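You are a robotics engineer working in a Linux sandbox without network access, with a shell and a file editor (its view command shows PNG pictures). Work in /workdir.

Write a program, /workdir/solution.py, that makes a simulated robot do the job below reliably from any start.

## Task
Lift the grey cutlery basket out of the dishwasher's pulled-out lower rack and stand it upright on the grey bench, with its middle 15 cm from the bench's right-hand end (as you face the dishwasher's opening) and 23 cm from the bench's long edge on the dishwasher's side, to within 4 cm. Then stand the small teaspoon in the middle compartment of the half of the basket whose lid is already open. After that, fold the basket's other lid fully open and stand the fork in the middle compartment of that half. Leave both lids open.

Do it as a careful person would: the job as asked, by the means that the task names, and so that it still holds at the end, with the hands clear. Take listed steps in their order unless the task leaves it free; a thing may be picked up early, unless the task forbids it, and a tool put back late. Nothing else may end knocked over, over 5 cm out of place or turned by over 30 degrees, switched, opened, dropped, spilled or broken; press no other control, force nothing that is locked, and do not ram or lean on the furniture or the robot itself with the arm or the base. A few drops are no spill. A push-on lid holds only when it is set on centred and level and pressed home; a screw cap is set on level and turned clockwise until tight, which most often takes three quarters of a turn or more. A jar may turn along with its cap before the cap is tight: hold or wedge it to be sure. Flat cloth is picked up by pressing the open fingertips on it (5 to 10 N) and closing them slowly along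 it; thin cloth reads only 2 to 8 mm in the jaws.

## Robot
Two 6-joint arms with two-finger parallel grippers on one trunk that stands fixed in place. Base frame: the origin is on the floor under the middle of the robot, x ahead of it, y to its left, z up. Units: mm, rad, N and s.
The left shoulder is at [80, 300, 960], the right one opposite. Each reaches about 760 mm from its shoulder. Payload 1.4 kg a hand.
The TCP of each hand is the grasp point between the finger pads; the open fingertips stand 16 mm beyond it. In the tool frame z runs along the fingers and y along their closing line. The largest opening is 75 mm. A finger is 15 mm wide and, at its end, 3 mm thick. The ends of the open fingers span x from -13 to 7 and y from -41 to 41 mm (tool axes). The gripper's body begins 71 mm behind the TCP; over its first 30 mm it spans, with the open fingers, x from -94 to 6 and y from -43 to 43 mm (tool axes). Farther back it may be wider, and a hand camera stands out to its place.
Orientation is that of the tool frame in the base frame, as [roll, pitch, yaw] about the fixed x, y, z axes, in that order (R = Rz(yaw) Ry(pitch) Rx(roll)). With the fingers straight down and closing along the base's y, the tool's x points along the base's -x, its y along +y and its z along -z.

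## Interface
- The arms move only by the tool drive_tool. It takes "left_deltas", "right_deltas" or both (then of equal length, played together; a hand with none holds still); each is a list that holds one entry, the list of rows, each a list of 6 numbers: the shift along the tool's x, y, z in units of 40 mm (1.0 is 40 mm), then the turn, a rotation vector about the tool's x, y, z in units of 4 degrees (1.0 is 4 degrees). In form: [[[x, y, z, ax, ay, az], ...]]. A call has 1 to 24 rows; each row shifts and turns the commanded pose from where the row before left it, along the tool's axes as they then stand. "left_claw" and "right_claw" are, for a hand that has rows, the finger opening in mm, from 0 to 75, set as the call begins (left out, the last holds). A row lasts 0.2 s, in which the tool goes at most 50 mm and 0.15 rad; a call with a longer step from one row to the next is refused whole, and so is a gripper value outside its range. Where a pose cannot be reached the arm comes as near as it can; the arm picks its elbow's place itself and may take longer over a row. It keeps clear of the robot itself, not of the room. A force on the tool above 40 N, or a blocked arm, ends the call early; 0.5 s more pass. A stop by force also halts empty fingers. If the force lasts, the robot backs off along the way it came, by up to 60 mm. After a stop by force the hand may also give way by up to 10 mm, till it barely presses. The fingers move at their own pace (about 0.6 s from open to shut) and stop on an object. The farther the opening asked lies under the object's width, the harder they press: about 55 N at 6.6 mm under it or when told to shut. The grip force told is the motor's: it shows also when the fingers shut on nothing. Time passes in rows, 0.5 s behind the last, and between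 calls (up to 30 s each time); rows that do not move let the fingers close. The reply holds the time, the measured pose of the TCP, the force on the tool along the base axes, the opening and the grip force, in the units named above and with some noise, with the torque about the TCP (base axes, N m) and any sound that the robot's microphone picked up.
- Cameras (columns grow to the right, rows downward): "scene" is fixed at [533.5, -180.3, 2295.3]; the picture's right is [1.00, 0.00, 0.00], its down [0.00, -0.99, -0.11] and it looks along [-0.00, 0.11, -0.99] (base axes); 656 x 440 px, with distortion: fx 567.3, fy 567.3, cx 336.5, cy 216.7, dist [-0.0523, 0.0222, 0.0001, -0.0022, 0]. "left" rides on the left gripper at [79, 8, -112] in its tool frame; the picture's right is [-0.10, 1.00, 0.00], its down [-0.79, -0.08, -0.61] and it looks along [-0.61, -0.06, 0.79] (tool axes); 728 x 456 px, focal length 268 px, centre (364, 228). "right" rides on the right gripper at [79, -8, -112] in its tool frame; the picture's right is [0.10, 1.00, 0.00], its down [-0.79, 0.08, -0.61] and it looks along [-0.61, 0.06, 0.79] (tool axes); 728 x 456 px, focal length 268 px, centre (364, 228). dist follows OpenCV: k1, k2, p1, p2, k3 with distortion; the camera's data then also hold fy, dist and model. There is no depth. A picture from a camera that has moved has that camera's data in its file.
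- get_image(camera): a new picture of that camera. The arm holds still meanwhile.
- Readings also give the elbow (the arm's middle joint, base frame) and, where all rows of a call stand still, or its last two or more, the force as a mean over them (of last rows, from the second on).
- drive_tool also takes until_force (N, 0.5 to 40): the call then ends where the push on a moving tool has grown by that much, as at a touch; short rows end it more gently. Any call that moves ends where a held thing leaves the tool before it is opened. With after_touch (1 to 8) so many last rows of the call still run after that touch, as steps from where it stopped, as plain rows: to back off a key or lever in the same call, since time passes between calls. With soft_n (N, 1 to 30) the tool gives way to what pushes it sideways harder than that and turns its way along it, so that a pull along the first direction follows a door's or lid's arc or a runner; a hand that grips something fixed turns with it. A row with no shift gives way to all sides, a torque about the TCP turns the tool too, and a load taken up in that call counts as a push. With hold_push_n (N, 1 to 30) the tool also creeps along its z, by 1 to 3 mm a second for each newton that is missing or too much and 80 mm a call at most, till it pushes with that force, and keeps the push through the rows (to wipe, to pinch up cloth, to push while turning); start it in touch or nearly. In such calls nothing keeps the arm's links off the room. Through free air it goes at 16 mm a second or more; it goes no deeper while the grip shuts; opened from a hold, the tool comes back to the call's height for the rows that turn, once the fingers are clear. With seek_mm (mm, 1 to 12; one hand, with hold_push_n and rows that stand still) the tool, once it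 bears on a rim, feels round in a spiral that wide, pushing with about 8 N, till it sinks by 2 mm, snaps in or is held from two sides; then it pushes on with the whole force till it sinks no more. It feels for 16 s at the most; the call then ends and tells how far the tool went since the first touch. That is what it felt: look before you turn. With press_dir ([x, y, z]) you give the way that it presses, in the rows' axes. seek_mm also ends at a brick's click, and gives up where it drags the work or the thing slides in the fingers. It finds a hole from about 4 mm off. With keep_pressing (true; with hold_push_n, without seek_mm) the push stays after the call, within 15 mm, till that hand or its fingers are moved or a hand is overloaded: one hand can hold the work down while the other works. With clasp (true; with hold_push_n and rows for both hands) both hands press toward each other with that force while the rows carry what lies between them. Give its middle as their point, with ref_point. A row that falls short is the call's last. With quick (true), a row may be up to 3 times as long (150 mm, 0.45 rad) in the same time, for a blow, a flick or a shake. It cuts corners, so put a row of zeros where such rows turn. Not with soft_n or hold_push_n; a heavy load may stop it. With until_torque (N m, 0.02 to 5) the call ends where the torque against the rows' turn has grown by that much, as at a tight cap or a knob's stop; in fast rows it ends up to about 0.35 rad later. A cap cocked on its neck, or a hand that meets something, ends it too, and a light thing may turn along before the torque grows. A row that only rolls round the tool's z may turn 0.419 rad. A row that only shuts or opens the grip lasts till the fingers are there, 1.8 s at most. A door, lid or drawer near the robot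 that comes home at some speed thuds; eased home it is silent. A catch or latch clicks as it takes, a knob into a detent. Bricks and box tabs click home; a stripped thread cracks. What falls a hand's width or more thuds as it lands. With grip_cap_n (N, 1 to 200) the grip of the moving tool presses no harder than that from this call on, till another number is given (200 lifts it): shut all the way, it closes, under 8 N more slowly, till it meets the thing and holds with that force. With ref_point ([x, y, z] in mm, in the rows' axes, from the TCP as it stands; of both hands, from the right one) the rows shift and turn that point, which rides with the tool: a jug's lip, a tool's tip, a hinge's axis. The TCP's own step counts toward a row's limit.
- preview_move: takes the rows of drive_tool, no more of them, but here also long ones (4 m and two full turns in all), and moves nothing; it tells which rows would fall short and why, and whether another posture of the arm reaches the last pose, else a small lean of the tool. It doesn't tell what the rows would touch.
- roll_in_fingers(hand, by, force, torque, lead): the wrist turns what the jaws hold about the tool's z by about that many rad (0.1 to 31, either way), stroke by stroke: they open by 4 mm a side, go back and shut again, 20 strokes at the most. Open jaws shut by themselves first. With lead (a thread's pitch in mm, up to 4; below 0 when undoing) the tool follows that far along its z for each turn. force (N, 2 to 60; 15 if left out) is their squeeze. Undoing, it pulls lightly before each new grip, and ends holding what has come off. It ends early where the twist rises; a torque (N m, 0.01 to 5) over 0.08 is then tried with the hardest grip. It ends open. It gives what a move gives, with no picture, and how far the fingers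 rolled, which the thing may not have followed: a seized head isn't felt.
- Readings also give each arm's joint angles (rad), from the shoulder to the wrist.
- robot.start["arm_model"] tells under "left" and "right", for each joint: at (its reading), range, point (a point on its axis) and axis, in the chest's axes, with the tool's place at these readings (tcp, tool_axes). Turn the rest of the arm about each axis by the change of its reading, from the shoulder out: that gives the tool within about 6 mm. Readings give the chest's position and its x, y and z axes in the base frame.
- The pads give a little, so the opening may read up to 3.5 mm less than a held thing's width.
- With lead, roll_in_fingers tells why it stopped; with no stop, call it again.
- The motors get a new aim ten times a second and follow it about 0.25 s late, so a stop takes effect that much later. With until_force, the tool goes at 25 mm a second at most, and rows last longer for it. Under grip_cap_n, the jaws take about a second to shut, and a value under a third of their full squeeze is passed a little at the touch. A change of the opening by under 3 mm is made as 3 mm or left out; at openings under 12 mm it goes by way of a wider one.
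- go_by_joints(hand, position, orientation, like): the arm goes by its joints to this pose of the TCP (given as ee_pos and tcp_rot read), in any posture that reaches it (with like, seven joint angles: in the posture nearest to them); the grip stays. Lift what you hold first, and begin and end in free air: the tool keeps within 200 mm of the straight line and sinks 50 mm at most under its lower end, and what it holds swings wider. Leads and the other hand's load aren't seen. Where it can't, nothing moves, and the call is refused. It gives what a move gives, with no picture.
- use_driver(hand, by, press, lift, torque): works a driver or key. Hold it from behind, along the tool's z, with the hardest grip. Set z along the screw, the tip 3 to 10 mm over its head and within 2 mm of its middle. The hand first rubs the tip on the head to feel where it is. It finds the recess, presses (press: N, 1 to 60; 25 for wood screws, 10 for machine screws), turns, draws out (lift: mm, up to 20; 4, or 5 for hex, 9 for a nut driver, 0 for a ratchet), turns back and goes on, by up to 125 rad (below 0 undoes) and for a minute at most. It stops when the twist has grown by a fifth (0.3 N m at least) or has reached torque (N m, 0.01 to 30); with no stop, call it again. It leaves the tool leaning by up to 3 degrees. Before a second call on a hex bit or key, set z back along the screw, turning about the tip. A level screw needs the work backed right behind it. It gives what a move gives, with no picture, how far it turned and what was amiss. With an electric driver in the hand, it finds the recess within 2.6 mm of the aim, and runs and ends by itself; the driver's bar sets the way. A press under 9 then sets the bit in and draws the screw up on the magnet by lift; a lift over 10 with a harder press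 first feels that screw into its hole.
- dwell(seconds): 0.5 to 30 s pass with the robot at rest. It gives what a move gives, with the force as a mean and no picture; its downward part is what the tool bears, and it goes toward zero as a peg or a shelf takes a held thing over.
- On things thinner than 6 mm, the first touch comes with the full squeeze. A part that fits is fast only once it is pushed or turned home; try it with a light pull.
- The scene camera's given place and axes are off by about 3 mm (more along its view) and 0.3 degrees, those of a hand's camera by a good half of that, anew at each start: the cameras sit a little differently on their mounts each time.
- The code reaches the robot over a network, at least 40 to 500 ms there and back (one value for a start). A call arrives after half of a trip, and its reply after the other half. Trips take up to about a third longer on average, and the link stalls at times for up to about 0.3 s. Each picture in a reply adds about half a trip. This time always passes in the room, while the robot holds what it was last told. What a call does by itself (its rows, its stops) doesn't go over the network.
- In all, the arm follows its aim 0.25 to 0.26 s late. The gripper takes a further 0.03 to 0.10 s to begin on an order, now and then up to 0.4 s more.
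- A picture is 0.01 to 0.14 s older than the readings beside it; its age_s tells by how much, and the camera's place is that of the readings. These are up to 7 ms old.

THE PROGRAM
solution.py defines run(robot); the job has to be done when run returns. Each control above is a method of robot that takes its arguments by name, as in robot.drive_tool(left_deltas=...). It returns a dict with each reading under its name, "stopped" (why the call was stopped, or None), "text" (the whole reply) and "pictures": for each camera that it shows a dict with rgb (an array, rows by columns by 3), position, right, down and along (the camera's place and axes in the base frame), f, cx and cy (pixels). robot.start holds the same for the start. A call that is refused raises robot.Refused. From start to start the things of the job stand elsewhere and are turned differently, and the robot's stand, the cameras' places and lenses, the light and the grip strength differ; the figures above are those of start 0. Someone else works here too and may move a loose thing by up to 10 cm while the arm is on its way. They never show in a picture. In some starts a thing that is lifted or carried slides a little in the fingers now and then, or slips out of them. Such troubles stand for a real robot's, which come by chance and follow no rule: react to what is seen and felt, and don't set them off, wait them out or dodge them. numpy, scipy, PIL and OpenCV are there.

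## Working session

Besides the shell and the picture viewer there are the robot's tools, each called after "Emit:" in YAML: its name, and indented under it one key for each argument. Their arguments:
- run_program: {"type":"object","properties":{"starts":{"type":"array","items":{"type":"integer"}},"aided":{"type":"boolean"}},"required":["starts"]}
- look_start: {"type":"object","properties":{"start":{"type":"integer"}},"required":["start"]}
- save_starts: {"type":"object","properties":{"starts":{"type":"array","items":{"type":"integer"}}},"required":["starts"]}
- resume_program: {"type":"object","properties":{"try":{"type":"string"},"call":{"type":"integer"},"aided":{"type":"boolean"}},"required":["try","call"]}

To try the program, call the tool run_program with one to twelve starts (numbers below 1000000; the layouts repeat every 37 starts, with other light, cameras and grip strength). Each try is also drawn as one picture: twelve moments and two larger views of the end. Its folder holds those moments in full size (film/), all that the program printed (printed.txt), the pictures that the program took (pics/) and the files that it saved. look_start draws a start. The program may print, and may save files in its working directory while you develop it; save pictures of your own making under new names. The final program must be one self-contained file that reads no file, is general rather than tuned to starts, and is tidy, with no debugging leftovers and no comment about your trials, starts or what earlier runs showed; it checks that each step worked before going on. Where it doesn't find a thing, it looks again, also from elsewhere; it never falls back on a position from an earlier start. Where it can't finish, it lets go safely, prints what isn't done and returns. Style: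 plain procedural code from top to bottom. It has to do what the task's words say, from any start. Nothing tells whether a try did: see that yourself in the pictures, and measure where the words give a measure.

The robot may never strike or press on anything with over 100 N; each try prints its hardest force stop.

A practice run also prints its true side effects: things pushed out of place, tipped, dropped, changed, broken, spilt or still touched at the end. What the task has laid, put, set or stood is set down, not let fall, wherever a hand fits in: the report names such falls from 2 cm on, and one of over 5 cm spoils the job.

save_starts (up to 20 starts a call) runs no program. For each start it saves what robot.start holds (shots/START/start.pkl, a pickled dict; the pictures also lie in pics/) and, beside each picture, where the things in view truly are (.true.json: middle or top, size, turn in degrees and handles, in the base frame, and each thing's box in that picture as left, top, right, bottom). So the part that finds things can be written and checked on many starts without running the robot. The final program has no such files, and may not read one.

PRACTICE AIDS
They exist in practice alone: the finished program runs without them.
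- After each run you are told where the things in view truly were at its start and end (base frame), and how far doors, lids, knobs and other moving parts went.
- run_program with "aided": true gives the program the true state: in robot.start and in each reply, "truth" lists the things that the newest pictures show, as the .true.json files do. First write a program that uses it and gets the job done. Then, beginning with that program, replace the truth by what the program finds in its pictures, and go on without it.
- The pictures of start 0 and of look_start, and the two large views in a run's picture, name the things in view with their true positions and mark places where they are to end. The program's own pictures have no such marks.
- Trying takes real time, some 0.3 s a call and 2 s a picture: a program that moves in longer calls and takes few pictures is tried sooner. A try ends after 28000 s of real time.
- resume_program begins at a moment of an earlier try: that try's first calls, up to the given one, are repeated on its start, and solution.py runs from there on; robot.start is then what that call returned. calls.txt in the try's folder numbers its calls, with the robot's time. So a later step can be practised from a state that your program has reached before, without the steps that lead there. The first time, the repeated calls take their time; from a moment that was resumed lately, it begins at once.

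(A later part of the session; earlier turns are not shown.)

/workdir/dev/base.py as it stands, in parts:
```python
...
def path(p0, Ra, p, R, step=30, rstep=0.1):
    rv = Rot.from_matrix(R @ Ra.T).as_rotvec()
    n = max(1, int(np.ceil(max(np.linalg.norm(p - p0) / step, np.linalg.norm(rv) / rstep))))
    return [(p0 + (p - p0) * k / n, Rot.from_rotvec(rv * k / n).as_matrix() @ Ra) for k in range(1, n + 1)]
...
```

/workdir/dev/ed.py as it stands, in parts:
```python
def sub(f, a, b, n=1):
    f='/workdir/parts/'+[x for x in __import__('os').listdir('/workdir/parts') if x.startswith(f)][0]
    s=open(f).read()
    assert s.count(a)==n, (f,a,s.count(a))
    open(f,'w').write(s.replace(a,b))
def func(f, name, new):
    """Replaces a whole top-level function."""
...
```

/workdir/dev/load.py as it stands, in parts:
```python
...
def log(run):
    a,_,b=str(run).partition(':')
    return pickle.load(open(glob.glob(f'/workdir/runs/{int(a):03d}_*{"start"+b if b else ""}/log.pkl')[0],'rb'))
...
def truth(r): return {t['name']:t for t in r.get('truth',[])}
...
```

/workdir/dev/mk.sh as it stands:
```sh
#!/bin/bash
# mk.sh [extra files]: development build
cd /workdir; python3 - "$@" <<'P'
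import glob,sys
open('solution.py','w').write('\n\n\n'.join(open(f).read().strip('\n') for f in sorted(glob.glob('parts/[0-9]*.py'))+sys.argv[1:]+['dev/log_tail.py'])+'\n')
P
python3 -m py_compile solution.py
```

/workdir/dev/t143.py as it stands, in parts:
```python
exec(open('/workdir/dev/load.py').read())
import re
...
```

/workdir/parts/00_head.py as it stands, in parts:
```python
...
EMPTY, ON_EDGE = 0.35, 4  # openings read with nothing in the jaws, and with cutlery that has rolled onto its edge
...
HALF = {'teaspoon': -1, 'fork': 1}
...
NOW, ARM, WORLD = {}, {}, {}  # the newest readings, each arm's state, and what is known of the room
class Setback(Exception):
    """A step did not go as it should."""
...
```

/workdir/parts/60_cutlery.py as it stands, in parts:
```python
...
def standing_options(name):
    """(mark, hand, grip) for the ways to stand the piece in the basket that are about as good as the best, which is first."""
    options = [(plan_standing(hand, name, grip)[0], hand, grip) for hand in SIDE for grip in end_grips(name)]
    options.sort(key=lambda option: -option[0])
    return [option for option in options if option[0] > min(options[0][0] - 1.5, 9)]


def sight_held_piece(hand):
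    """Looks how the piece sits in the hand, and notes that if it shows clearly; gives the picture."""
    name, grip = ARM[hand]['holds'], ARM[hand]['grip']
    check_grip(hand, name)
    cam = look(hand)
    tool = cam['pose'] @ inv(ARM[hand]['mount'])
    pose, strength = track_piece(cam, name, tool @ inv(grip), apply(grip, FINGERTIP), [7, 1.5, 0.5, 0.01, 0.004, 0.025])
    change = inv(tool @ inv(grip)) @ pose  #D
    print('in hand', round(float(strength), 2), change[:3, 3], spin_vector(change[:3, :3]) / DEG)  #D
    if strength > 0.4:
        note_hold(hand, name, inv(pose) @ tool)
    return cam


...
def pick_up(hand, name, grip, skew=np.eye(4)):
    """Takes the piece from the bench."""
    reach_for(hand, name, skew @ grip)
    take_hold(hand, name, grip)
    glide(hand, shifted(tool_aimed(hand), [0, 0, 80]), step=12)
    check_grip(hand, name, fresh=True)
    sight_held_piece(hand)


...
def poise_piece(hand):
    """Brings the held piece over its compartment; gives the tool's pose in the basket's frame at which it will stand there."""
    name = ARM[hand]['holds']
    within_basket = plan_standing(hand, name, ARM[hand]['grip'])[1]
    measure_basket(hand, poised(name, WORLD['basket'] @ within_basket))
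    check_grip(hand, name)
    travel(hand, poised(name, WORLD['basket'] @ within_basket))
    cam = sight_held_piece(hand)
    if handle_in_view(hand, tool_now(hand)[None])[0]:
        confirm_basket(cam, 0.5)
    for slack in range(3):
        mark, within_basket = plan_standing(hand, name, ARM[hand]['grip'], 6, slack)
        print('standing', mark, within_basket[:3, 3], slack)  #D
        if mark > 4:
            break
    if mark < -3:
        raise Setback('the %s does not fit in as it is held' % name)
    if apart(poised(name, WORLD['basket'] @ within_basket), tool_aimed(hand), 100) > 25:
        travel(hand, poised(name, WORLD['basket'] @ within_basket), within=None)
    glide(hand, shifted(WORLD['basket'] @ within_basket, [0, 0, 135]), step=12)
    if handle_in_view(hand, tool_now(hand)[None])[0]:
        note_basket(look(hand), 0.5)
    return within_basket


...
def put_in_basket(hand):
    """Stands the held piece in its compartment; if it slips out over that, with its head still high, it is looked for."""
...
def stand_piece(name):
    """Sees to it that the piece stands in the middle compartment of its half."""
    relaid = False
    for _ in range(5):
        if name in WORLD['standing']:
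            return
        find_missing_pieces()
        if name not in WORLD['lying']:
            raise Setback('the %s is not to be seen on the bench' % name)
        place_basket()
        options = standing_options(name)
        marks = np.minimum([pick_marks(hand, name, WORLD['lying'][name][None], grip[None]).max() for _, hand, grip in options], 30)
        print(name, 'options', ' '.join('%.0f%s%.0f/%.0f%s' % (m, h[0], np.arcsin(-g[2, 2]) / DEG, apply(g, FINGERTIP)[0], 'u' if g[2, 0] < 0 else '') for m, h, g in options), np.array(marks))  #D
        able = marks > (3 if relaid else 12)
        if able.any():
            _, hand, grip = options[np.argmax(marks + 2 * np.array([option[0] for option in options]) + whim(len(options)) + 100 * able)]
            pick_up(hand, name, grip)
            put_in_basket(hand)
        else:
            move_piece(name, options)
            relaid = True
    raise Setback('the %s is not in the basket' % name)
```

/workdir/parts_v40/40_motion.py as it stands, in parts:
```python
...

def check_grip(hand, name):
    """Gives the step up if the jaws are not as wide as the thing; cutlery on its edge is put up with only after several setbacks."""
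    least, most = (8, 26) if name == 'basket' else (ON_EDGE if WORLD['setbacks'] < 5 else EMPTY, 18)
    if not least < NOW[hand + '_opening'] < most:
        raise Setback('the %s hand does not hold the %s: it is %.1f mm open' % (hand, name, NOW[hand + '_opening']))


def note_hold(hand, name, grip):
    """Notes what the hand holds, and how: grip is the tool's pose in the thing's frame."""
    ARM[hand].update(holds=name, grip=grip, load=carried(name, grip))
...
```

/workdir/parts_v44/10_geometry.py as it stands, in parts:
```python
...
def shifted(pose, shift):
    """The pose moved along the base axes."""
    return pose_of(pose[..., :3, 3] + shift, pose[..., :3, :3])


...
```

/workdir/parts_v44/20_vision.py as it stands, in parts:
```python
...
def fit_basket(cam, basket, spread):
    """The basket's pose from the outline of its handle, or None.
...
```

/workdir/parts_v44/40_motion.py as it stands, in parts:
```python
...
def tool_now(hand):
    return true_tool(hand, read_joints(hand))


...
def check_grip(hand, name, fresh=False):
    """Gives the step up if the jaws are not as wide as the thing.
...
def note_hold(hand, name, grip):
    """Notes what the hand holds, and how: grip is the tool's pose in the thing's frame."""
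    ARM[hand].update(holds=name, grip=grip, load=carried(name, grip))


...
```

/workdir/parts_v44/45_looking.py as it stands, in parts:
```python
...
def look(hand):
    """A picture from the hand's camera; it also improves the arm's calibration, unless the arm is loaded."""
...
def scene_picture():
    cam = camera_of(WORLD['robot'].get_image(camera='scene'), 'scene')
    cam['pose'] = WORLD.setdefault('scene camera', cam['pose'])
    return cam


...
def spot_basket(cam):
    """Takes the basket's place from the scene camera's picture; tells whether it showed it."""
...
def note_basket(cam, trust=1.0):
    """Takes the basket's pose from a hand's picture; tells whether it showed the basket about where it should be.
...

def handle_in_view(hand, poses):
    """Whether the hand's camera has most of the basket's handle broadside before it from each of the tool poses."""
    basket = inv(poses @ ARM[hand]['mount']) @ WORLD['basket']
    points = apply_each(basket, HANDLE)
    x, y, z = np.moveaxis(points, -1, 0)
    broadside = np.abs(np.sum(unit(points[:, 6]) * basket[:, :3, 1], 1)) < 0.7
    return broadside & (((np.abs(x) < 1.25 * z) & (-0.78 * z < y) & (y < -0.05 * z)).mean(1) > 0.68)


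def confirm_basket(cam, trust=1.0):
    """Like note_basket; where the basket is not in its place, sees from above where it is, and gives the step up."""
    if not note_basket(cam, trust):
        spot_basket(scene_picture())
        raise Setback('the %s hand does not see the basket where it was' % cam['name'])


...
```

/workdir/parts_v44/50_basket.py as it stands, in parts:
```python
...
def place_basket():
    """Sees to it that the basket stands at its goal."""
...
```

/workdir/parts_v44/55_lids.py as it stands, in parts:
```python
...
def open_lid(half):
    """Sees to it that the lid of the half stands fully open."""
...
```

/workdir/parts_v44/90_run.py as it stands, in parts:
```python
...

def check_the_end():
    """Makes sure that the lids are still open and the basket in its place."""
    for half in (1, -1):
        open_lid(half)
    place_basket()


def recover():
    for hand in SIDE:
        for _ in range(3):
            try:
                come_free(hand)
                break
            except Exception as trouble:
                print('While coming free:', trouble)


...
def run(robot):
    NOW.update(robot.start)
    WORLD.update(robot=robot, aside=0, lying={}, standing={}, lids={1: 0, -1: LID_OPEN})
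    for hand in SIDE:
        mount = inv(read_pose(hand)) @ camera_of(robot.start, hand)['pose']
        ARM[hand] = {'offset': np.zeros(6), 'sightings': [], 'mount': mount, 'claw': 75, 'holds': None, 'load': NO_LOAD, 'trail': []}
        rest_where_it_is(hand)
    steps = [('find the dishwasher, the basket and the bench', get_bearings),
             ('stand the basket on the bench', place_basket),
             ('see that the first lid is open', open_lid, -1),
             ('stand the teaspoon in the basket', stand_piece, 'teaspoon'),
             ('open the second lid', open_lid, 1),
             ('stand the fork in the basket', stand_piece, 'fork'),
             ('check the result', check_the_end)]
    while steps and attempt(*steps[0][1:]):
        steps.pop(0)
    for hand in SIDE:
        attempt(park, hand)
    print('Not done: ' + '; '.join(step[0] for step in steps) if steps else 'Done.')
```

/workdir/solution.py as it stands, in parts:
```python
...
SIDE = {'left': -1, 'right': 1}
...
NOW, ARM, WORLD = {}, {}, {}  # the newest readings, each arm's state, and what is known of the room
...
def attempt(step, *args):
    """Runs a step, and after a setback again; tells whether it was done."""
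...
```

```bash
cd /workdir && cat parts/30_planning*
```

```text
# ---------------------------------------------------------------- keeping clear of things

def box(pose, xs, ys, zs):
    spans = np.array([xs, ys, zs], float)
    return pose @ pose_of(spans.mean(1)), np.ptp(spans, axis=1) / 2


def supposing(changes, function, *args):
    """What the function would give if the room were so changed."""
    real = dict(WORLD)
    WORLD.update(changes)
    try:
        return function(*args)
    finally:
        WORLD.update(real)


def obstacles(hand, skip=()):
    """Boxes round all that this hand's arm must not meet, but for the named things."""
    base = np.eye(4)
    things = {'robot': [box(base, (-80, 162), (-432, 432), (793, 856)), box(base, (-40, 40), (-40, 40), (856, 2000))]
              + [box(base, (12, 108), (y - 48, y + 48), (856, 925)) for y in (-300, 300)]}
    for beside in set(SIDE) - {hand}:
        tool, shoulder, elbow, wrist = links(beside, read_joints(beside) + ARM[beside]['offset'])[:4]
        things['arm', beside] = [box(tool, (-100, 100), (-62, 62), (-240, 16))]
        for a, b in ((shoulder, elbow), (elbow, wrist)):
            along = turn(2, heading(b - a)) @ turn(1, np.arccos(unit(b - a)[2]))
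            things['arm', beside].append(box(pose_of(a, along), (-60, 60), (-45, 45), (-45, norm(b - a) + 45)))
    if 'bench' in WORLD:
        washer = WORLD['washer']
        things['bench'] = [box(WORLD['bench'], (0, 1700), (0, BENCH_WIDTH), (-100, 0))]
        things['washer'] = [box(washer, (-300, 300), (-500, 138), (BENCH_TOP, 790)), box(washer, (-275, 275), (-500, 110), (790, 835)),
                            box(washer, (-305, 305), (-1100, -478), (0, 1650)), box(washer, (-95, 95), (-15, 12), (950, 1032))]
        things['rack'] = [box(washer, (-260, 260), (-500, 8), (835, 980))]
    if 'basket' in WORLD:
        basket = WORLD['basket']
        things['basket'] = [box(basket, (-3, 3), (-113, 113), (0, 120)), box(basket, (-13, 13), (-113, 113), (120, 131))]
        things['bar'] = [box(basket, (-10, 10), (-45, 45), (205, 219))]
        for half in (1, -1):
            things['basket'] += [box(basket, (half * 76, half * 81), (-113, 113), (0, 128)),
                                 box(basket, (-81, 81), (half * 28, half * 113), (0, 90)),
                                 box(basket, (-81, 81), (half * 108, half * 113), (90, 128)),
                                 box(basket, (-10, 10), (half * 100, half * 113), (128, 207))]
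            things['bar'].append(box(basket, (-10, 10), (half * 45, half * 100), (196, 216)))
            lid = hinge(basket, half, WORLD['lids'][half])
            things['basket'] += [box(lid, (0, LID_WIDTH), (-99, 99), (-3, 3)), box(lid, (LID_WIDTH, TAB_END), (-20, 20), (-3, 3))]
    for name, pose in WORLD['lying'].items():
        things[name] = [box(pose, CUTLERY[name][[0, -1], 0], (-14, 14), (0, CUTLERY[name][:, 2].max()))]
    for name, half in WORLD['standing'].items():
        things[name] = [box(WORLD['basket'], (half * 10, half * 110), (-60, 60), (90, np.ptp(CUTLERY[name][:, 0])))]
    boxes = [one for name, group in things.items() if name not in skip for one in group]
    return inv(np.array([pose for pose, _ in boxes])), np.array([size for _, size in boxes])


def around_basket(hand, *more):
    return obstacles(hand, skip=('basket', 'bar', *WORLD['standing'], *more))


def hand_balls(claw):
    """Balls (x, y, z, radius) in the tool frame that stand for the hand; those of the fingertips come first."""
    fin = [(5, 14), (-8, 14), (5, 5), (-15, 5), (5, -5), (-25, -5), (5, -15), (-35, -15), (5, -25), (-20, -25), (-46, -25),
           (5, -35), (-57, -35), (5, -45), (-30, -45), (-72, -45), (4, -55), (-20, -55), (-45, -55), (-70, -55), (-91, -55)]
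    balls = [(x, side * (claw / 2 + 2 + face * 0.3 * (14 - z)), z, 2) for x, z in fin for side in (1, -1) for face in (0, 1)]
    balls += [(x, y, -73, 12) for x in (-6, -32, -58, -84) for y in (-34, -11, 11, 34)]
    balls += [(-44, 0, z, 31) for z in (-105, -135, -165)]
    return np.array(balls + [(x, 0, -112, 12) for x in (0, 20, 40, 60)] + [(87, 0, -114, 22)], float)


def balls_of(name):
    """Balls on the basket's walls and floor or along a piece's edge, in its own frame."""
    if name in CUTLERY:
        return np.array([(*point, 1.5) for point in outline_of(name)[0][::3]])
    ring = [(x, y) for x in (-76, 76) for y in (-108, -54, 0, 54, 108)] + [(x, y) for x in (-25, 25) for y in (-108, 108)]
    floor = [(x, y, 5, 5) for x in (-25, 25) for y in (-54, 0, 54)]
    return np.array([(x, y, z, 5) for x, y in ring for z in (5, 70, 123)] + floor, float)


def carried(name, grip):
    """A thing's balls as seen from the tool that grips it so."""
    balls = balls_of(name)
    return np.c_[apply(inv(grip), balls[:, :3]), balls[:, 3]]


def arm_balls(hand, q, claw, load):
    """Centres and radii of balls round the hand, its load and the arm, for joint angles of shape (n, 6)."""
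    tool, shoulder, elbow, wrist, knuckle, motor = links(hand, q)
    local = np.vstack([hand_balls(claw), load])
    centres = apply_each(tool, local[:, :3])
    limbs = [(knuckle + 70 * motor, 38), (wrist + 50 * motor, 35), (wrist, 42), (elbow, 55), ((shoulder + elbow) / 2, 40)]
    limbs += [(elbow + part * (wrist - elbow), 38) for part in (0.2, 0.4, 0.6, 0.8)]
    return np.concatenate([centres, np.stack([c for c, _ in limbs], 1)], 1), np.r_[local[:, 3], [r for _, r in limbs]]


def box_distance(boxes, points):
    """Signed distance from each point to the nearest box."""
    flat, nearest = points.reshape(-1, 3).T.astype(np.float32), np.inf
    for inverse, size in zip(*map(np.float32, boxes)):
        over = np.abs(inverse[:3, :3] @ flat + inverse[:3, 3:]) - size[:, None]
        nearest = np.minimum(nearest, np.sqrt(np.square(np.maximum(over, 0)).sum(0)) + np.minimum(over.max(0), 0))
    return nearest.reshape(points.shape[:-1])


def gaps_round(name, poses):
    """The gaps all round a thing in each of these poses on the bench, toward other things and toward the bench's edges."""
    balls = balls_of(name)
    points = apply_each(poses, balls[:, :3])
    boxes = around_basket(None, 'bench') if name == 'basket' else obstacles(None, skip=('bench', name))
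    return np.minimum(box_distance(boxes, points) - balls[:, 3], within_bench(points))


def room_to_stand(name, poses):
    return gaps_round(name, poses).min(1)


def clearance(hand, q, boxes, claw, load=NO_LOAD, tips=True):
    """The room that the arm has at each set of joint angles, toward the boxes and toward its own links."""
    centres, radii = arm_balls(hand, q + ARM[hand]['offset'], claw, load)
    gaps = (box_distance(boxes, centres) - radii)[:, 0 if tips else 16:].min(1)
    shoulder, elbow, wrist = links(hand, q + ARM[hand]['offset'])[1:4]
    outlying = np.r_[0, len(hand_balls(claw)) - 1 + np.arange(len(load) + 1)]
    for a, b in ((shoulder - [0, 0, 60], elbow), (elbow, wrist)):
        offset, limb = centres[:, outlying] - a[:, None], (b - a)[:, None]
        part = np.clip((offset * limb).sum(2) / np.square(limb).sum(2), 0, 1)[..., None]
        gaps = np.minimum(gaps, (norm(offset - part * limb, axis=2) - radii[outlying] - 35).min(1))
    outward = np.sum((links(hand, q)[4] - shoulder) * turn(2, SIDE[hand] * q[:, 0])[:, :, 0], 1)
    return np.minimum(gaps, outward - 10)


def joint_room(q):
    """How far the nearest joint is from its limit, or the elbow from being straight."""
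    return np.nan_to_num(np.minimum(np.minimum(q - JOINT_LOW, JOINT_HIGH - q).min(-1), q[..., 2] - 0.42), nan=-1)


def ease(hand, poses, boxes, claw, load=NO_LOAD, tips=True):
    """A mark in mm for each of n ways through k tool poses, shape (n, k, 4, 4); above zero it can be done."""
    q = joints_to_reach(hand, poses)
    spare_reach = np.nan_to_num(516 * (1 - np.cos(q[..., 2] / 2 - 0.12)))
    marks = np.minimum(200 * (joint_room(q) - 1.5 * DEG), 1.3 * spare_reach - 3).min(1)
    able = marks > -5
    if able.any():
        gaps = clearance(hand, q[able].reshape(-1, 6), boxes, claw, load, tips)
        marks[able] = np.minimum(marks[able], gaps.reshape(able.sum(), -1).min(1))
    return marks - 50 * ~able


def whim(count):
    """Random additions to marks, which grow with each setback so that a choice that failed is not made for ever."""
    return np.random.default_rng(WORLD['setbacks']).normal(size=count) * min(2 * WORLD['setbacks'], 6)


def search(rate, low, high, spread, count, rounds):
    """The mark and the poses of the best try between the bounds; each round scatters new tries round the best ones.

    rate is given the tries and whether they are the first, and gives their worth, their marks and their poses.
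    """
    random = np.random.default_rng(0)
    tries = random.uniform(low, high, (count, len(low)))
    for done in range(rounds + 1):
        worth, marks, poses = rate(tries, done == 0)
        best = np.argsort(-worth)[:8]
        scatter = random.normal(size=(12, 8, len(low))) * np.linspace(0, 0.8 ** done, 12)[:, None, None] * spread
        tries = np.clip(tries[best] + scatter, low, high).reshape(-1, len(low))
    return marks[best[0]], poses[best[0]]


def joint_way(start, end, step):
    """Joint angles from start to end, the end included, so close that the tool moves by about step between them."""
    count = int(np.abs(end - start) @ [400, 350, 300, 200, 150, 60] / step) + 1
    return np.linspace(start, end, count + 1)[1:]


def route(hand, start, goal):
    """Sets of joint angles that lead to the goal through free air, or None."""
    boxes, claw, load = obstacles(hand), ARM[hand]['claw'], ARM[hand]['load']
    ends, widening = np.array([start, goal]), 50 / (1 + WORLD['setbacks'] / 2)
    end_gaps = clearance(hand, ends, boxes, claw, load)
    random, trees = np.random.default_rng(WORLD['setbacks']), ([[start]], [[goal]])

    def free(a, b, room=30):
        q = joint_way(a, b, 6)[::-1]
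        needed = np.minimum(room, (end_gaps - 3 + widening * norm(q[:, None] - ends, axis=2)).min(1))
        checked = np.flatnonzero((np.arange(len(q)) % 4 == 0) | (needed < 20))
        return all((clearance(hand, q[part], boxes, claw, load) > needed[part]).all() for part in (checked[k::4] for k in range(4)) if len(part))

    def straightened(way):
        if len(way) < 3:
            return way
        skip = next(k for k in range(len(way) - 1, 0, -1) if k == 1 or free(way[0], way[k]))
        return way[:1] + straightened(way[skip:])

    def tightened(way):
        way = np.concatenate([way[:1]] + [[(a + b) / 2, b] for a, b in zip(way, way[1:])])
        for k in list(range(1, len(way) - 1)) * 25:
            via = way[k] + ((way[k - 1] + way[k + 1]) / 2 - way[k]) * (random.random(6) < 0.6) * random.uniform(0.5, 1.3)
            if free(way[k - 1], via, 42) and free(via, way[k + 1], 42):
                way[k] = via
        return list(way[1:])

    if free(start, goal):
        return [goal]
    for k in range(800):
        own, opposite = trees[k % 2], trees[1 - k % 2]
        way = own[-1 if random.random() < 0.5 else random.integers(len(own))]
        vias = np.clip(way[-1] + random.normal(size=(16, 6)) * random.uniform(0.05, 0.35), JOINT_LOW + 3 * DEG, JOINT_HIGH - 3 * DEG)
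        worth = np.minimum(clearance(hand, vias, boxes, claw, load), 70) - 30 * norm(vias - opposite[0][0], axis=1)
        via = vias[np.argmax(worth - 1000 * (joint_room(vias) < 0))]
        if free(way[-1], via):
            own.append(way + [via])
            for onward in (opposite[0], min(opposite, key=lambda other_way: norm(other_way[-1] - via))):
                if free(via, onward[-1]):
                    return tightened(straightened((own[-1] + onward[::-1])[::1 - 2 * (k % 2)]))
    return None
```

```bash
cd /workdir && cp -r parts parts_v45 && cat > /tmp/e.py <<'E'
import sys; sys.path.insert(0,'/workdir/dev')
from ed import *
func('40','check_grip','''def check_grip(hand, name):
    """Gives the step up if the jaws are not as wide as the thing.

    Cutlery that has rolled onto its edge is put up with only after several setbacks.
    """
    least, most = (8, 26) if name == 'basket' else (ON_EDGE if WORLD['setbacks'] < 6 else EMPTY, 18)
    if not least < NOW[hand + '_opening'] < most:
        raise Setback('the %s hand does not hold the %s: it is %.1f mm open' % (hand, name, NOW[hand + '_opening']))
''')
sub('40',"check_grip(hand, name, fresh=True)","check_grip(hand, name)")
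sub('60',"""    check_grip(hand, name, fresh=True)
    sight_held_piece(hand)
""","""    return sight_held_piece(hand)[1]
""")
sub('60','''    """Takes the piece from the bench."""''','''    """Takes the piece from the bench; gives how well it shows where it should be in the fingers, or 0 if it is out of view."""''')
sub('60','''and notes that if it shows clearly; gives the picture."""''','''and notes that if it shows clearly; gives the picture and the strength of the match."""''')
sub('60',"""        note_hold(hand, name, inv(pose) @ tool)
    return cam
""","""        note_hold(hand, name, inv(pose) @ tool)
    return cam, strength
""")
sub('60',"""    cam = sight_held_piece(hand)
    if handle_in_view(hand, tool_now(hand)[None])[0]:
        confirm_basket(cam, 0.5)
""","""    cam = sight_held_piece(hand)[0]
    if handle_in_view(hand, tool_now(hand)[None])[0]:
        confirm_basket(cam, again=True)
""")
sub('60',"""    if handle_in_view(hand, tool_now(hand)[None])[0]:
        note_basket(look(hand), 0.5)
""","""    if handle_in_view(hand, tool_now(hand)[None])[0]:
        confirm_basket(look(hand), again=True)
""")
E
grep -n "note_basket\|confirm_basket" parts/*; grep -h "basket seen None" runs/04[2345]_*/printed.txt | wc -l; grep -l "basket seen None" runs/04*_*/printed.txt runs/03*_*/printed.txt; sed -n '/def fit_basket/,/^def /p' parts/20_vision.py
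```

```text
parts/45_looking.py:119:def note_basket(cam, trust=1.0):
parts/45_looking.py:142:def confirm_basket(cam, trust=1.0):
parts/45_looking.py:143:    """Like note_basket; where the basket is not in its place, sees from above where it is, and gives the step up."""
parts/45_looking.py:144:    if not note_basket(cam, trust):
parts/45_looking.py:161:    confirm_basket(cam)
parts/60_cutlery.py:271:        confirm_basket(cam, 0.5)
parts/60_cutlery.py:283:        note_basket(look(hand), 0.5)
5
runs/040_start1156/printed.txt
runs/040_start134/printed.txt
runs/040_start59/printed.txt
runs/041_start134/printed.txt
runs/041_start46/printed.txt
runs/042_start1090/printed.txt
def fit_basket(cam, basket, spread):
    """The basket's pose from the outline of its handle, or None.

    spread tells how far the guess may be off: along the basket's x, y and z, then about them.
    A seventh unknown is by how many pixels the light makes the handle look stouter.
    """
    rows = outline_rays(cam, basket, 2.5 * spread[0] + 10)
    if len(rows) < 60:
        return None
    bar, change, spread = pose_of([0, 0, BAR_MIDDLE]), np.zeros(7), np.r_[spread, 0.4]
    for loose in np.r_[np.geomspace(1.5 * spread[0], 0.3, 24), [0.3] * 6]:
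        found = basket @ bar @ pose_of(change[:3], spin(change[3:6])) @ inv(bar)
        points, depth = nearest_to_handle(found, rows[:, :3], rows[:, 3:6])
        pixel = np.abs(depth) * rows[:, 9]
        error = handle_distance(points) - change[6] * pixel
        normal = handle_distance(points[:, None] + 0.3 * np.eye(3)) - handle_distance(points[:, None] - 0.3 * np.eye(3))
        way, outward = rows[:, 3:6] @ found[:3, :3], rows[:, 6:9] @ found[:3, :3]
        normal = unit(normal - way * np.sum(normal * way, 1, keepdims=True) + 1e-9)
        agrees = np.sum(normal * outward, 1) > 0.6
        slope, scale = np.c_[normal, np.cross(points - bar[:3, 3], normal), pixel], np.hypot(loose, 0.7 * pixel)
        weight = 0.2 * agrees / (scale * (1 + (error / scale / 1.5) ** 2)) ** 2
        stiffness = slope.T @ (slope * weight[:, None]) + np.diag(1 / np.square(spread))
        change = change + np.linalg.solve(stiffness, slope.T @ (weight * error) - change / np.square(spread))
    close = agrees & (np.abs(error) < 0.6 + pixel)
    covered = len(np.unique(points[close, 1] // 10))
    fit_basket.info = close.mean(), change[6], covered, found  #D
    return found if close.mean() > 0.35 and covered > 13 else None


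def hinge(basket, half, angle):grep: runs/03*_*/printed.txt: No such file or directory
```

```bash
cd /workdir && for f in runs/040_start1156 runs/040_start134 runs/040_start59 runs/041_start134 runs/041_start46; do echo == $f; grep -B2 -A2 "basket seen None" $f/printed.txt | cut -c1-160 | head -24; done
```

```text
== runs/040_start1156
basket off by [-2.5  4.  -0.1]
basket off by [-2.4  4.1 -0.1]
basket seen None [3.2 1.5 3. ]
Setback: the left hand does not see the basket where it was
   at call 54 t 113.4 ['open_lid', 'measure_lid', 'measure_basket', 'confirm_basket']
== runs/040_start134
basket off by [30.1 57.7 -0.1]
shift 2 2 29.999999999999996 right [  0. -35. 203.] [ 0.  0. -1.] room -0.269256591796875
basket seen None [ 9.4 -6.8  6. ]
Setback: the right hand does not see the basket where it was
   at call 137 t 284.0 ['place_basket', 'shift_basket', 'measure_basket', 'confirm_basket']
basket off by [30.4 57.1 -0.1]
shift 2 2 29.999999999999996 right [  0.  35. 203.] [ 0.  0. -1.] room -0.269256591796875
basket seen None [13.7 -2.   6. ]
Setback: the right hand does not see the basket where it was
   at call 142 t 289.6 ['place_basket', 'shift_basket', 'measure_basket', 'confirm_basket']
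basket off by [30.3 57.5 -0.1]
shift 2 2 24.86969785011497 right [  0. -35. 203.] [-0.  -0.3 -0.9] room -0.269256591796875
basket seen None [10.4 -0.2  5. ]
Setback: the right hand does not see the basket where it was
   at call 147 t 296.9 ['place_basket', 'shift_basket', 'measure_basket', 'confirm_basket']
basket off by [29.9 57.6 -0.1]
shift 2 2 29.999999999999996 right [  0.  35. 203.] [ 0.  0. -1.] room -0.269256591796875
basket seen None [11.8  3.3  6. ]
Setback: the right hand does not see the basket where it was
   at call 152 t 303.9 ['place_basket', 'shift_basket', 'measure_basket', 'confirm_basket']
basket off by [30.4 57.3 -0.1]
shift 2 2 27.39527733499605 right [  0.  35. 203.] [-0.  -0.2 -1. ] room -0.269256591796875
basket seen None [10.8 -3.4  7. ]
Setback: the right hand does not see the basket where it was
== runs/040_start59
basket off by [ 62.5 249.6  -0. ]
shift 18 18 17.19934872375398 right [  0. -35. 203.] [-0.  -0.3 -0.9] room -78.96572936349509
basket seen None [2.9 2.  2. ]
Setback: the right hand does not see the basket where it was
   at call 240 t 468.2 ['place_basket', 'shift_basket', 'measure_basket', 'confirm_basket']
basket off by [ 57.4 249.   -0. ]
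shift 18 18 21.68726723915407 right [  0. -35. 203.] [-0.  -0.2 -1. ] room -82.78115029591166
basket seen None [8.7 4.8 1. ]
Setback: the right hand does not see the basket where it was
   at call 245 t 478.6 ['place_basket', 'shift_basket', 'measure_basket', 'confirm_basket']
basket off by [ 62.1 250.2  -0. ]
shift 18 18 21.758314055144332 right [  0. -35. 203.] [-0.  -0.2 -1. ] room -79.29525261684117
basket seen None [24.7  3.7 10. ]
Setback: the right hand does not see the basket where it was
   at call 250 t 489.4 ['place_basket', 'shift_basket', 'measure_basket', 'confirm_basket']
basket off by [ 61.4 249.4  -0. ]
shift 18 18 21.705120496110208 right [  0. -35. 203.] [-0.  -0.2 -1. ] room -79.60788755318194
basket seen None [4.2 3.  2. ]
Setback: the right hand does not see the basket where it was
   at call 255 t 499.9 ['place_basket', 'shift_basket', 'measure_basket', 'confirm_basket']
== runs/041_start134
room for teaspoon 36.0 36.0 117.13605
room for fork 36.0 36.0 23.792215
basket seen None [ 2.4 -0.1  2. ]
Setback: the right hand does not see the basket where it was
   at call 124 t 271.5 ['place_basket', 'take_basket', 'measure_lid', 'measure_basket', 'confirm_basket']
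--
room for teaspoon 36.0 36.0 117.13605
room for fork 36.0 36.0 23.792215
basket seen None [ 36.8 -43.5   4. ]
Setback: the right hand does not see the basket where it was
   at call 129 t 287.3 ['place_basket', 'take_basket', 'measure_lid', 'measure_basket', 'confirm_basket']
--
room for teaspoon 36.0 36.0 117.13605
room for fork 36.0 36.0 23.792215
basket seen None [ 23.6 -53.4   4. ]
Setback: the right hand does not see the basket where it was
   at call 134 t 303.5 ['place_basket', 'take_basket', 'measure_lid', 'measure_basket', 'confirm_basket']
--
room for teaspoon 36.0 36.0 117.13605
room for fork 36.0 36.0 23.792215
basket seen None [ 3.5 -0.3  2. ]
Setback: the right hand does not see the basket where it was
   at call 139 t 319.7 ['place_basket', 'take_basket', 'measure_lid', 'measure_basket', 'confirm_basket']
--
== runs/041_start46
basket off by [ 5.6  9.8 -0.1]
basket off by [ 5.5  9.9 -0.1]
basket seen None [  4.5 -11.    2. ]
Setback: the left hand does not see the basket where it was
   at call 57 t 123.6 ['open_lid', 'measure_lid', 'measure_basket', 'confirm_basket']
```

```bash
cd /workdir && cat >> /tmp/e.py <<'E'
import re
p='/workdir/parts/45_looking.py'
s=open(p).read()
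a=s.index('def note_basket'); b=s.index('def handle_in_view')
s=s[:a]+s[b:]
open(p,'w').write(s)
func('45','confirm_basket','''def confirm_basket(cam, again=False):
    """Takes the basket's pose from a hand's picture; where it is not in its place, sees from above where it is and gives the step up.

    A picture that follows on a fresh measurement has to agree more closely, and counts half.
    """
    found = fit_basket(cam, WORLD['basket'], [14, 14, 10, 0.004, 0.004, 0.02])
    print('basket seen', None if found is None else (found - WORLD['basket'])[:3, 3], np.array(getattr(fit_basket, 'info', [0])[:3]) * [100, 100, 1])  #D
    if found is None or norm((found - WORLD['basket'])[:2, 3]) > (min(22 + WORLD['setbacks'], 35) if again else 35):
        spot_basket(scene_picture())
        raise Setback('the %s hand does not see the basket where it was' % cam['name'])
    change = (found - WORLD['basket'])[:3, 3]
    WORLD['basket'] = shifted(found, -change / 2 * (again and norm(change) < 20))
''')
sub('60',"""            pick_up(hand, name, grip)
            put_in_basket(hand)
""","""            if 0 < pick_up(hand, name, grip) < 0.37 and WORLD['setbacks'] < 6:
                raise Setback('the %s sits askew in the fingers' % name)
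            WORLD['lid in doubt'] = name
            put_in_basket(hand)
""")
sub('60',"""        place_basket()
        options = standing_options(name)
""","""        if WORLD.get('lid in doubt') == name:
            open_lid(HALF[name])
            del WORLD['lid in doubt']
        else:
            place_basket()
        options = standing_options(name)
""")
sub('60','''    """Sees to it that the piece stands in the middle compartment of its half."""''','''    """Sees to it that the piece stands in the middle compartment of its half; after a failed try the lid is looked at again."""''')
p='/workdir/parts/90_run.py'
s=open(p).read()
a=s.index('def check_the_end'); b=s.index('def recover')
s=s[:a]+s[b:]
s=s.replace("""             ('check the result', check_the_end)]""","""             ('see that the second lid is still open', open_lid, 1),
             ('see that the first lid is still open', open_lid, -1),
             ('see that the basket is still in its place', place_basket)]""")
open(p,'w').write(s)
E
python3 /tmp/e.py && diff -r parts_v45 parts; dev/mk.sh; grep -n "note_basket\|fresh" parts/*
```

```text
diff -r parts_v45/40_motion.py parts/40_motion.py
135c135
< def check_grip(hand, name, fresh=False):
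---
> def check_grip(hand, name):
138c138
<     Freshly taken cutlery that has rolled onto its edge is put up with only after several setbacks.
---
>     Cutlery that has rolled onto its edge is put up with only after several setbacks.
140c140
<     least, most = (8, 26) if name == 'basket' else (ON_EDGE if fresh and WORLD['setbacks'] < 5 else EMPTY, 18)
---
>     least, most = (8, 26) if name == 'basket' else (ON_EDGE if WORLD['setbacks'] < 6 else EMPTY, 18)
152c152
<     check_grip(hand, name, fresh=True)
---
>     check_grip(hand, name)
diff -r parts_v45/45_looking.py parts/45_looking.py
119,132d118
< def note_basket(cam, trust=1.0):
<     """Takes the basket's pose from a hand's picture; tells whether it showed the basket about where it should be.
< 
<     Of a small change, only the trusted part is taken over.
<     """
<     found = fit_basket(cam, WORLD['basket'], [14, 14, 10, 0.004, 0.004, 0.02])
<     print('basket seen', None if found is None else (found - WORLD['basket'])[:3, 3], np.array(getattr(fit_basket, 'info', [0])[:3]) * [100, 100, 1])  #D
<     if found is None or norm((found - WORLD['basket'])[:2, 3]) > 35:
<         return False
<     change = (found - WORLD['basket'])[:3, 3]
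<     WORLD['basket'] = shifted(found, (trust - 1) * change * (norm(change) < 20))
<     return True
< 
< 
142,144c128,135
< def confirm_basket(cam, trust=1.0):
<     """Like note_basket; where the basket is not in its place, sees from above where it is, and gives the step up."""
<     if not note_basket(cam, trust):
---
> def confirm_basket(cam, again=False):
>     """Takes the basket's pose from a hand's picture; where it is not in its place, sees from above where it is and gives the step up.
> 
>     A picture that follows on a fresh measurement has to agree more closely, and counts half.
>     """
>     found = fit_basket(cam, WORLD['basket'], [14, 14, 10, 0.004, 0.004, 0.02])
>     print('basket seen', None if found is None else (found - WORLD['basket'])[:3, 3], np.array(getattr(fit_basket, 'info', [0])[:3]) * [100, 100, 1])  #D
>     if found is None or norm((found - WORLD['basket'])[:2, 3]) > (min(22 + WORLD['setbacks'], 35) if again else 35):
146a138,139
>     change = (found - WORLD['basket'])[:3, 3]
>     WORLD['basket'] = shifted(found, -change / 2 * (again and norm(change) < 20))
diff -r parts_v45/60_cutlery.py parts/60_cutlery.py
75c75
<     """Looks how the piece sits in the hand, and notes that if it shows clearly; gives the picture."""
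---
>     """Looks how the piece sits in the hand, and notes that if it shows clearly; gives the picture and the strength of the match."""
85c85
<     return cam
---
>     return cam, strength
116c116
<     """Takes the piece from the bench."""
---
>     """Takes the piece from the bench; gives how well it shows where it should be in the fingers, or 0 if it is out of view."""
120,121c120
<     check_grip(hand, name, fresh=True)
<     sight_held_piece(hand)
---
>     return sight_held_piece(hand)[1]
269c268
<     cam = sight_held_piece(hand)
---
>     cam = sight_held_piece(hand)[0]
271c270
<         confirm_basket(cam, 0.5)
---
>         confirm_basket(cam, again=True)
283c282
<         note_basket(look(hand), 0.5)
---
>         confirm_basket(look(hand), again=True)
332c331
<     """Sees to it that the piece stands in the middle compartment of its half."""
---
>     """Sees to it that the piece stands in the middle compartment of its half; after a failed try the lid is looked at again."""
340c339,343
<         place_basket()
---
>         if WORLD.get('lid in doubt') == name:
>             open_lid(HALF[name])
>             del WORLD['lid in doubt']
>         else:
>             place_basket()
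347c350,352
<             pick_up(hand, name, grip)
---
>             if 0 < pick_up(hand, name, grip) < 0.37 and WORLD['setbacks'] < 6:
>                 raise Setback('the %s sits askew in the fingers' % name)
>             WORLD['lid in doubt'] = name
diff -r parts_v45/90_run.py parts/90_run.py
11,17d10
< def check_the_end():
<     """Makes sure that the lids are still open and the basket in its place."""
<     for half in (1, -1):
<         open_lid(half)
<     place_basket()
< 
< 
57c50,52
<              ('check the result', check_the_end)]
---
>              ('see that the second lid is still open', open_lid, 1),
>              ('see that the first lid is still open', open_lid, -1),
>              ('see that the basket is still in its place', place_basket)]
parts/45_looking.py:131:    A picture that follows on a fresh measurement has to agree more closely, and counts half.
```

```bash
cd /workdir; grep -n -A1 "Setback" runs/044_start3010/printed.txt | cut -c1-200 | head -12; grep -n -A1 "Setback" runs/044_start3007/printed.txt | cut -c1-200 | head -18; ls runs/044_start3010; sed -n 55,75p runs/044_start3010/calls.txt | cut -c1-100; cat dev/load.py | head -60
```

```text
32:Setback: the teaspoon is not where it was
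33-   at call 61 t 149.7 ['stand_piece', 'pick_up']
--
39:Setback: the teaspoon is out of reach
40-   at call 72 t 187.4 ['stand_piece']
--
50:Setback: the teaspoon is out of reach
51-   at call 93 t 272.6 ['stand_piece']
--
61:Setback: the teaspoon is out of reach
62-   at call 114 t 358.4 ['stand_piece']
--
40:Setback: the left hand does not hold the teaspoon: it is 2.2 mm open
41-   at call 126 t 270.8 ['stand_piece', 'pick_up', 'take_hold', 'check_grip']
--
48:Setback: the left hand does not hold the teaspoon: it is 2.7 mm open
49-   at call 155 t 336.4 ['stand_piece', 'pick_up', 'take_hold', 'check_grip']
--
58:Setback: the left arm was stopped in row 6 (left hand): the held thing left the tool; the commanded pose is now the measured one
59-   at call 186 t 412.3 ['stand_piece', 'put_in_basket', 'poise_piece', 'measure_basket', 'look_from', 'travel', 'drive']
--
66:Setback: the teaspoon is out of reach
67-   at call 200 t 462.1 ['stand_piece']
--
73:Setback: the teaspoon is out of reach
74-   at call 208 t 502.5 ['stand_piece']
--
79:Setback: the teaspoon is out of reach
80-   at call 213 t 532.4 ['stand_piece']
--
calls.txt
film
film.png
log.pkl
pics
printed.txt
solution.py
55 139.3 s get_image
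56 146.1 s drive_tool
57 147.1 s drive_tool
58 147.9 s drive_tool
59 148.7 s drive_tool
60 149.7 s drive_tool
61 149.8 s get_image
62 150.8 s drive_tool
63 156.2 s drive_tool
64 157.2 s drive_tool
65 157.4 s get_image
66 166.9 s drive_tool
67 167.0 s get_image
68 175.8 s drive_tool
69 178.7 s drive_tool
70 178.8 s get_image
71 187.4 s drive_tool
72 187.5 s get_image
73 198.1 s get_image
74 207.8 s drive_tool
75 207.9 s get_image
"""Loads the parts into one namespace, for offline tests."""
import glob,pickle,json,sys,time
for f in sorted(glob.glob('/workdir/parts/[0-9]*.py')): exec(compile(open(f).read(),f,'exec'))
np.set_printoptions(precision=1,suppress=True,linewidth=170)
def shot(s):
    st=pickle.load(open(f'/workdir/shots/{s}/start.pkl','rb'));t={}
    for c in ('left','right','scene'): t.update({x['name']:x for x in json.load(open(f'/workdir/shots/{s}/pics/000_{c}.true.json'))['things']})
    return st,t
def grid(ims,cols):
    H=max(i.shape[0] for i in ims);W=max(i.shape[1] for i in ims)
    M=np.zeros((H*((len(ims)+cols-1)//cols),W*cols,3),np.uint8)
    for k,i in enumerate(ims): M[k//cols*H:k//cols*H+i.shape[0],k%cols*W:k%cols*W+i.shape[1]]=i
    return M
def bgr(rgb,sc=1,gamma=1):
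    im=np.uint8(255*(np.clip(np.nan_to_num(rgb),0,255)/255)**gamma)[:,:,::-1]
    return np.ascontiguousarray(cv2.resize(im,None,fx=sc,fy=sc,interpolation=cv2.INTER_CUBIC if sc>1 else cv2.INTER_AREA))
def draw(img,c,P,col=(0,0,255),sc=1):
    P=np.asarray(P,float);Q=np.concatenate([np.linspace(a,b,12) for a,b in zip(P,P[1:])]) if len(P)>1 else P
    ok=apply(inv(c['pose']),Q)[:,2]>5
    uv=(project(c,Q[ok])+.5)*sc-.5
    if len(uv)>1: cv2.polylines(img,[np.int32(np.clip(uv,-1e4,1e4)*16)],False,col,1,cv2.LINE_AA,4)
    elif len(uv): cv2.circle(img,tuple(np.int32(uv[0]*16).tolist()),32,col,-1,cv2.LINE_AA,4)
def ticks(im,x0,y0,res,step=20):
    im=np.ascontiguousarray(im)
    for x in range(int(np.ceil(x0/step)*step),int(x0+im.shape[1]*res),step):
        cv2.putText(im,str(x),(int((x-x0)/res),10),0,.35,(0,255,255))
        for y in range(int(np.ceil(y0/step)*step),int(y0+im.shape[0]*res),step):
            cv2.drawMarker(im,(int((x-x0)/res),int((y-y0)/res)),(0,0,255),cv2.MARKER_CROSS,5);cv2.putText(im,str(y),(0,int((y-y0)/res)),0,.35,(0,255,255))
    return im
def wrapd(a): return (a+180)%360-180
def log(run):
    a,_,b=str(run).partition(':')
    return pickle.load(open(glob.glob(f'/workdir/runs/{int(a):03d}_*{"start"+b if b else ""}/log.pkl')[0],'rb'))
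def shots_of(run):
    st,L=log(run);out=[]
    for e in L:
        if e['call']=='get_image':
            n=e['args']['camera'];c=camera_of(e['reply'],n);c.update(name=n,e=e)
            if n!='scene': NOW.update(e['now']);c['q']=read_joints(n);c['read']=read_pose(n)
            out.append(c)
    return out
def truth(r): return {t['name']:t for t in r.get('truth',[])}
def dots(im,c,P,col=(0,0,255),sc=1):
    for uv in project(c,P): cv2.circle(im,tuple(np.int32(np.clip(((uv+.5)*sc-.5)*16,-3e4,3e4)).tolist()),12,col,-1,cv2.LINE_AA,4)
def draw_basket(im,c,B,sc=1,col=(0,0,255)):
    y=np.linspace(-112.2,112.2,15);z=BAR_MIDDLE+5.7-BAR_BOW*(y/POST)**2
    for x in(-10.2,10.2): draw(im,c,apply(B,np.vstack([[x,-112.2,131],np.c_[0*y+x,y,z],[x,112.2,131]])),col,sc)
    draw(im,c,apply(B,[[81,-112,127],[81,112,127],[-81,112,127],[-81,-112,127],[81,-112,127]]),(0,255,0),sc)
class Replay:
    """Feeds logged pictures to look()."""
    def __init__(s): s.e=None
    def get_image(s,camera): return s.e['reply']
def replay_looks(run):
    st,L=log(run);R=Replay();NOW.update(st);WORLD.update(robot=R,lying={},standing={})
    c=camera_of(st,'scene');WORLD['washer'],WORLD['basket']=find_dishwasher(c);WORLD['bench']=find_bench(c,WORLD['washer']);WORLD['lids']={1:0,-1:LID_OPEN}
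    for h in SIDE: ARM[h]=dict(offset=np.zeros(6),claw=75,load=NO_LOAD,sightings=[],mount=inv(read_pose(h))@camera_of(st,h)['pose'])
    for e in L:
        if e['call']=='get_image' and e['args']['camera']!='scene':
            R.e=e;NOW.update(e['now']);h=e['args']['camera'];c=look(h);c.update(name=h,e=e);yield c
def logged_cam(L,k):
```

```bash
cd /workdir && cat > dev/mkresume.py <<'E'
import sys,base64,zlib; sys.path.insert(0,'/workdir/dev')
from load import *
S=[]
for spec in sys.argv[1:]:
    run_,n=spec.split('/'); st,L=log(run_); e=L[int(n)-1]
    now={k:v for k,v in e['now'].items()}
    S.append(dict(t=e['reply']['t'],arm=e['arm'],world=e['world'],now=now)); print(spec,e['call'],e['reply']['t'],e['where'],{k:v[:3,3] for k,v in e['world']['lying'].items()},{k:(v.get('middle'),v.get('turn')) for k,v in truth(e['reply']).items() if 'spoon' in k})
open('/workdir/dev/resume_tail.py','w').write('''import pickle as _p, base64 as _b, zlib as _z
_STATES = _p.loads(_z.decompress(_b.b64decode(%r)))
_fresh_run = run
def run(robot):
    if robot.start['t'] < 1: return _fresh_run(robot)
    st = min(_STATES, key=lambda s: abs(s['t'] - robot.start['t']))
    ARM.update(st['arm']); WORLD.update(st['world'], robot=robot); NOW.update(st['now']); NOW.update(robot.start)
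    print(attempt(stand_piece, 'teaspoon'))
    for hand in SIDE: attempt(park, hand)
    scene_picture()
''' % base64.b64encode(zlib.compress(pickle.dumps(S))).decode())
E
export OMP_NUM_THREADS=1 OPENBLAS_NUM_THREADS=1; python3 dev/mkresume.py 44:3010/72 44:3007/200 && dev/mk.sh dev/resume_tail.py && wc solution.py
```

```text
Traceback (most recent call last):
  File "/workdir/dev/mkresume.py", line 7, in <module>
    S.append(dict(t=e['reply']['t'],arm=e['arm'],world=e['world'],now=now)); print(spec,e['call'],e['reply']['t'],e['where'],{k:v[:3,3] for k,v in e['world']['lying'].items()},{k:(v.get('middle'),v.get('turn')) for k,v in truth(e['reply']).items() if 'spoon' in k})
                    ~~~~~~~~~~^^^^^
KeyError: 't'
```

```bash
cd /workdir && sed -i "s/e\['reply'\]\['t'\]/e['now']['t']/g" dev/mkresume.py && sed -i "s/    if robot.start\['t'\] < 1: return _fresh_run(robot)/    if robot.start.get('t', 9) < 1: return _fresh_run(robot)/" dev/mkresume.py && export OMP_NUM_THREADS=1 OPENBLAS_NUM_THREADS=1; python3 dev/mkresume.py 44:3010/71 44:3007/199 && dev/mk.sh dev/resume_tail.py && wc solution.py; sed -n 196,201p runs/044_start3007/calls.txt
```

```text
44:3010/71 drive_tool 178.7 ['attempt', 'stand_piece', 'place_basket', 'find_basket', 'look_from_above', 'park', 'travel', 'drive'] {'fork': array([288.3, 125.1, 704.1]), 'teaspoon': array([556. ,  74.2, 708.4])} {'teaspoon': (None, None)}
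44:3007/199 drive_tool 454.0 ['attempt', 'stand_piece', 'place_basket', 'find_basket', 'look_from_above', 'park', 'travel', 'drive'] {'fork': array([259.5, 295.5, 709.3]), 'teaspoon': array([430. ,  53. , 718.8])} {'teaspoon': (None, None)}
  1982  12975 117692 solution.py
196 450.5 s drive_tool
197 454.0 s drive_tool
198 454.5 s get_image
199 462.1 s drive_tool
200 462.5 s get_image
201 474.6 s get_image
```

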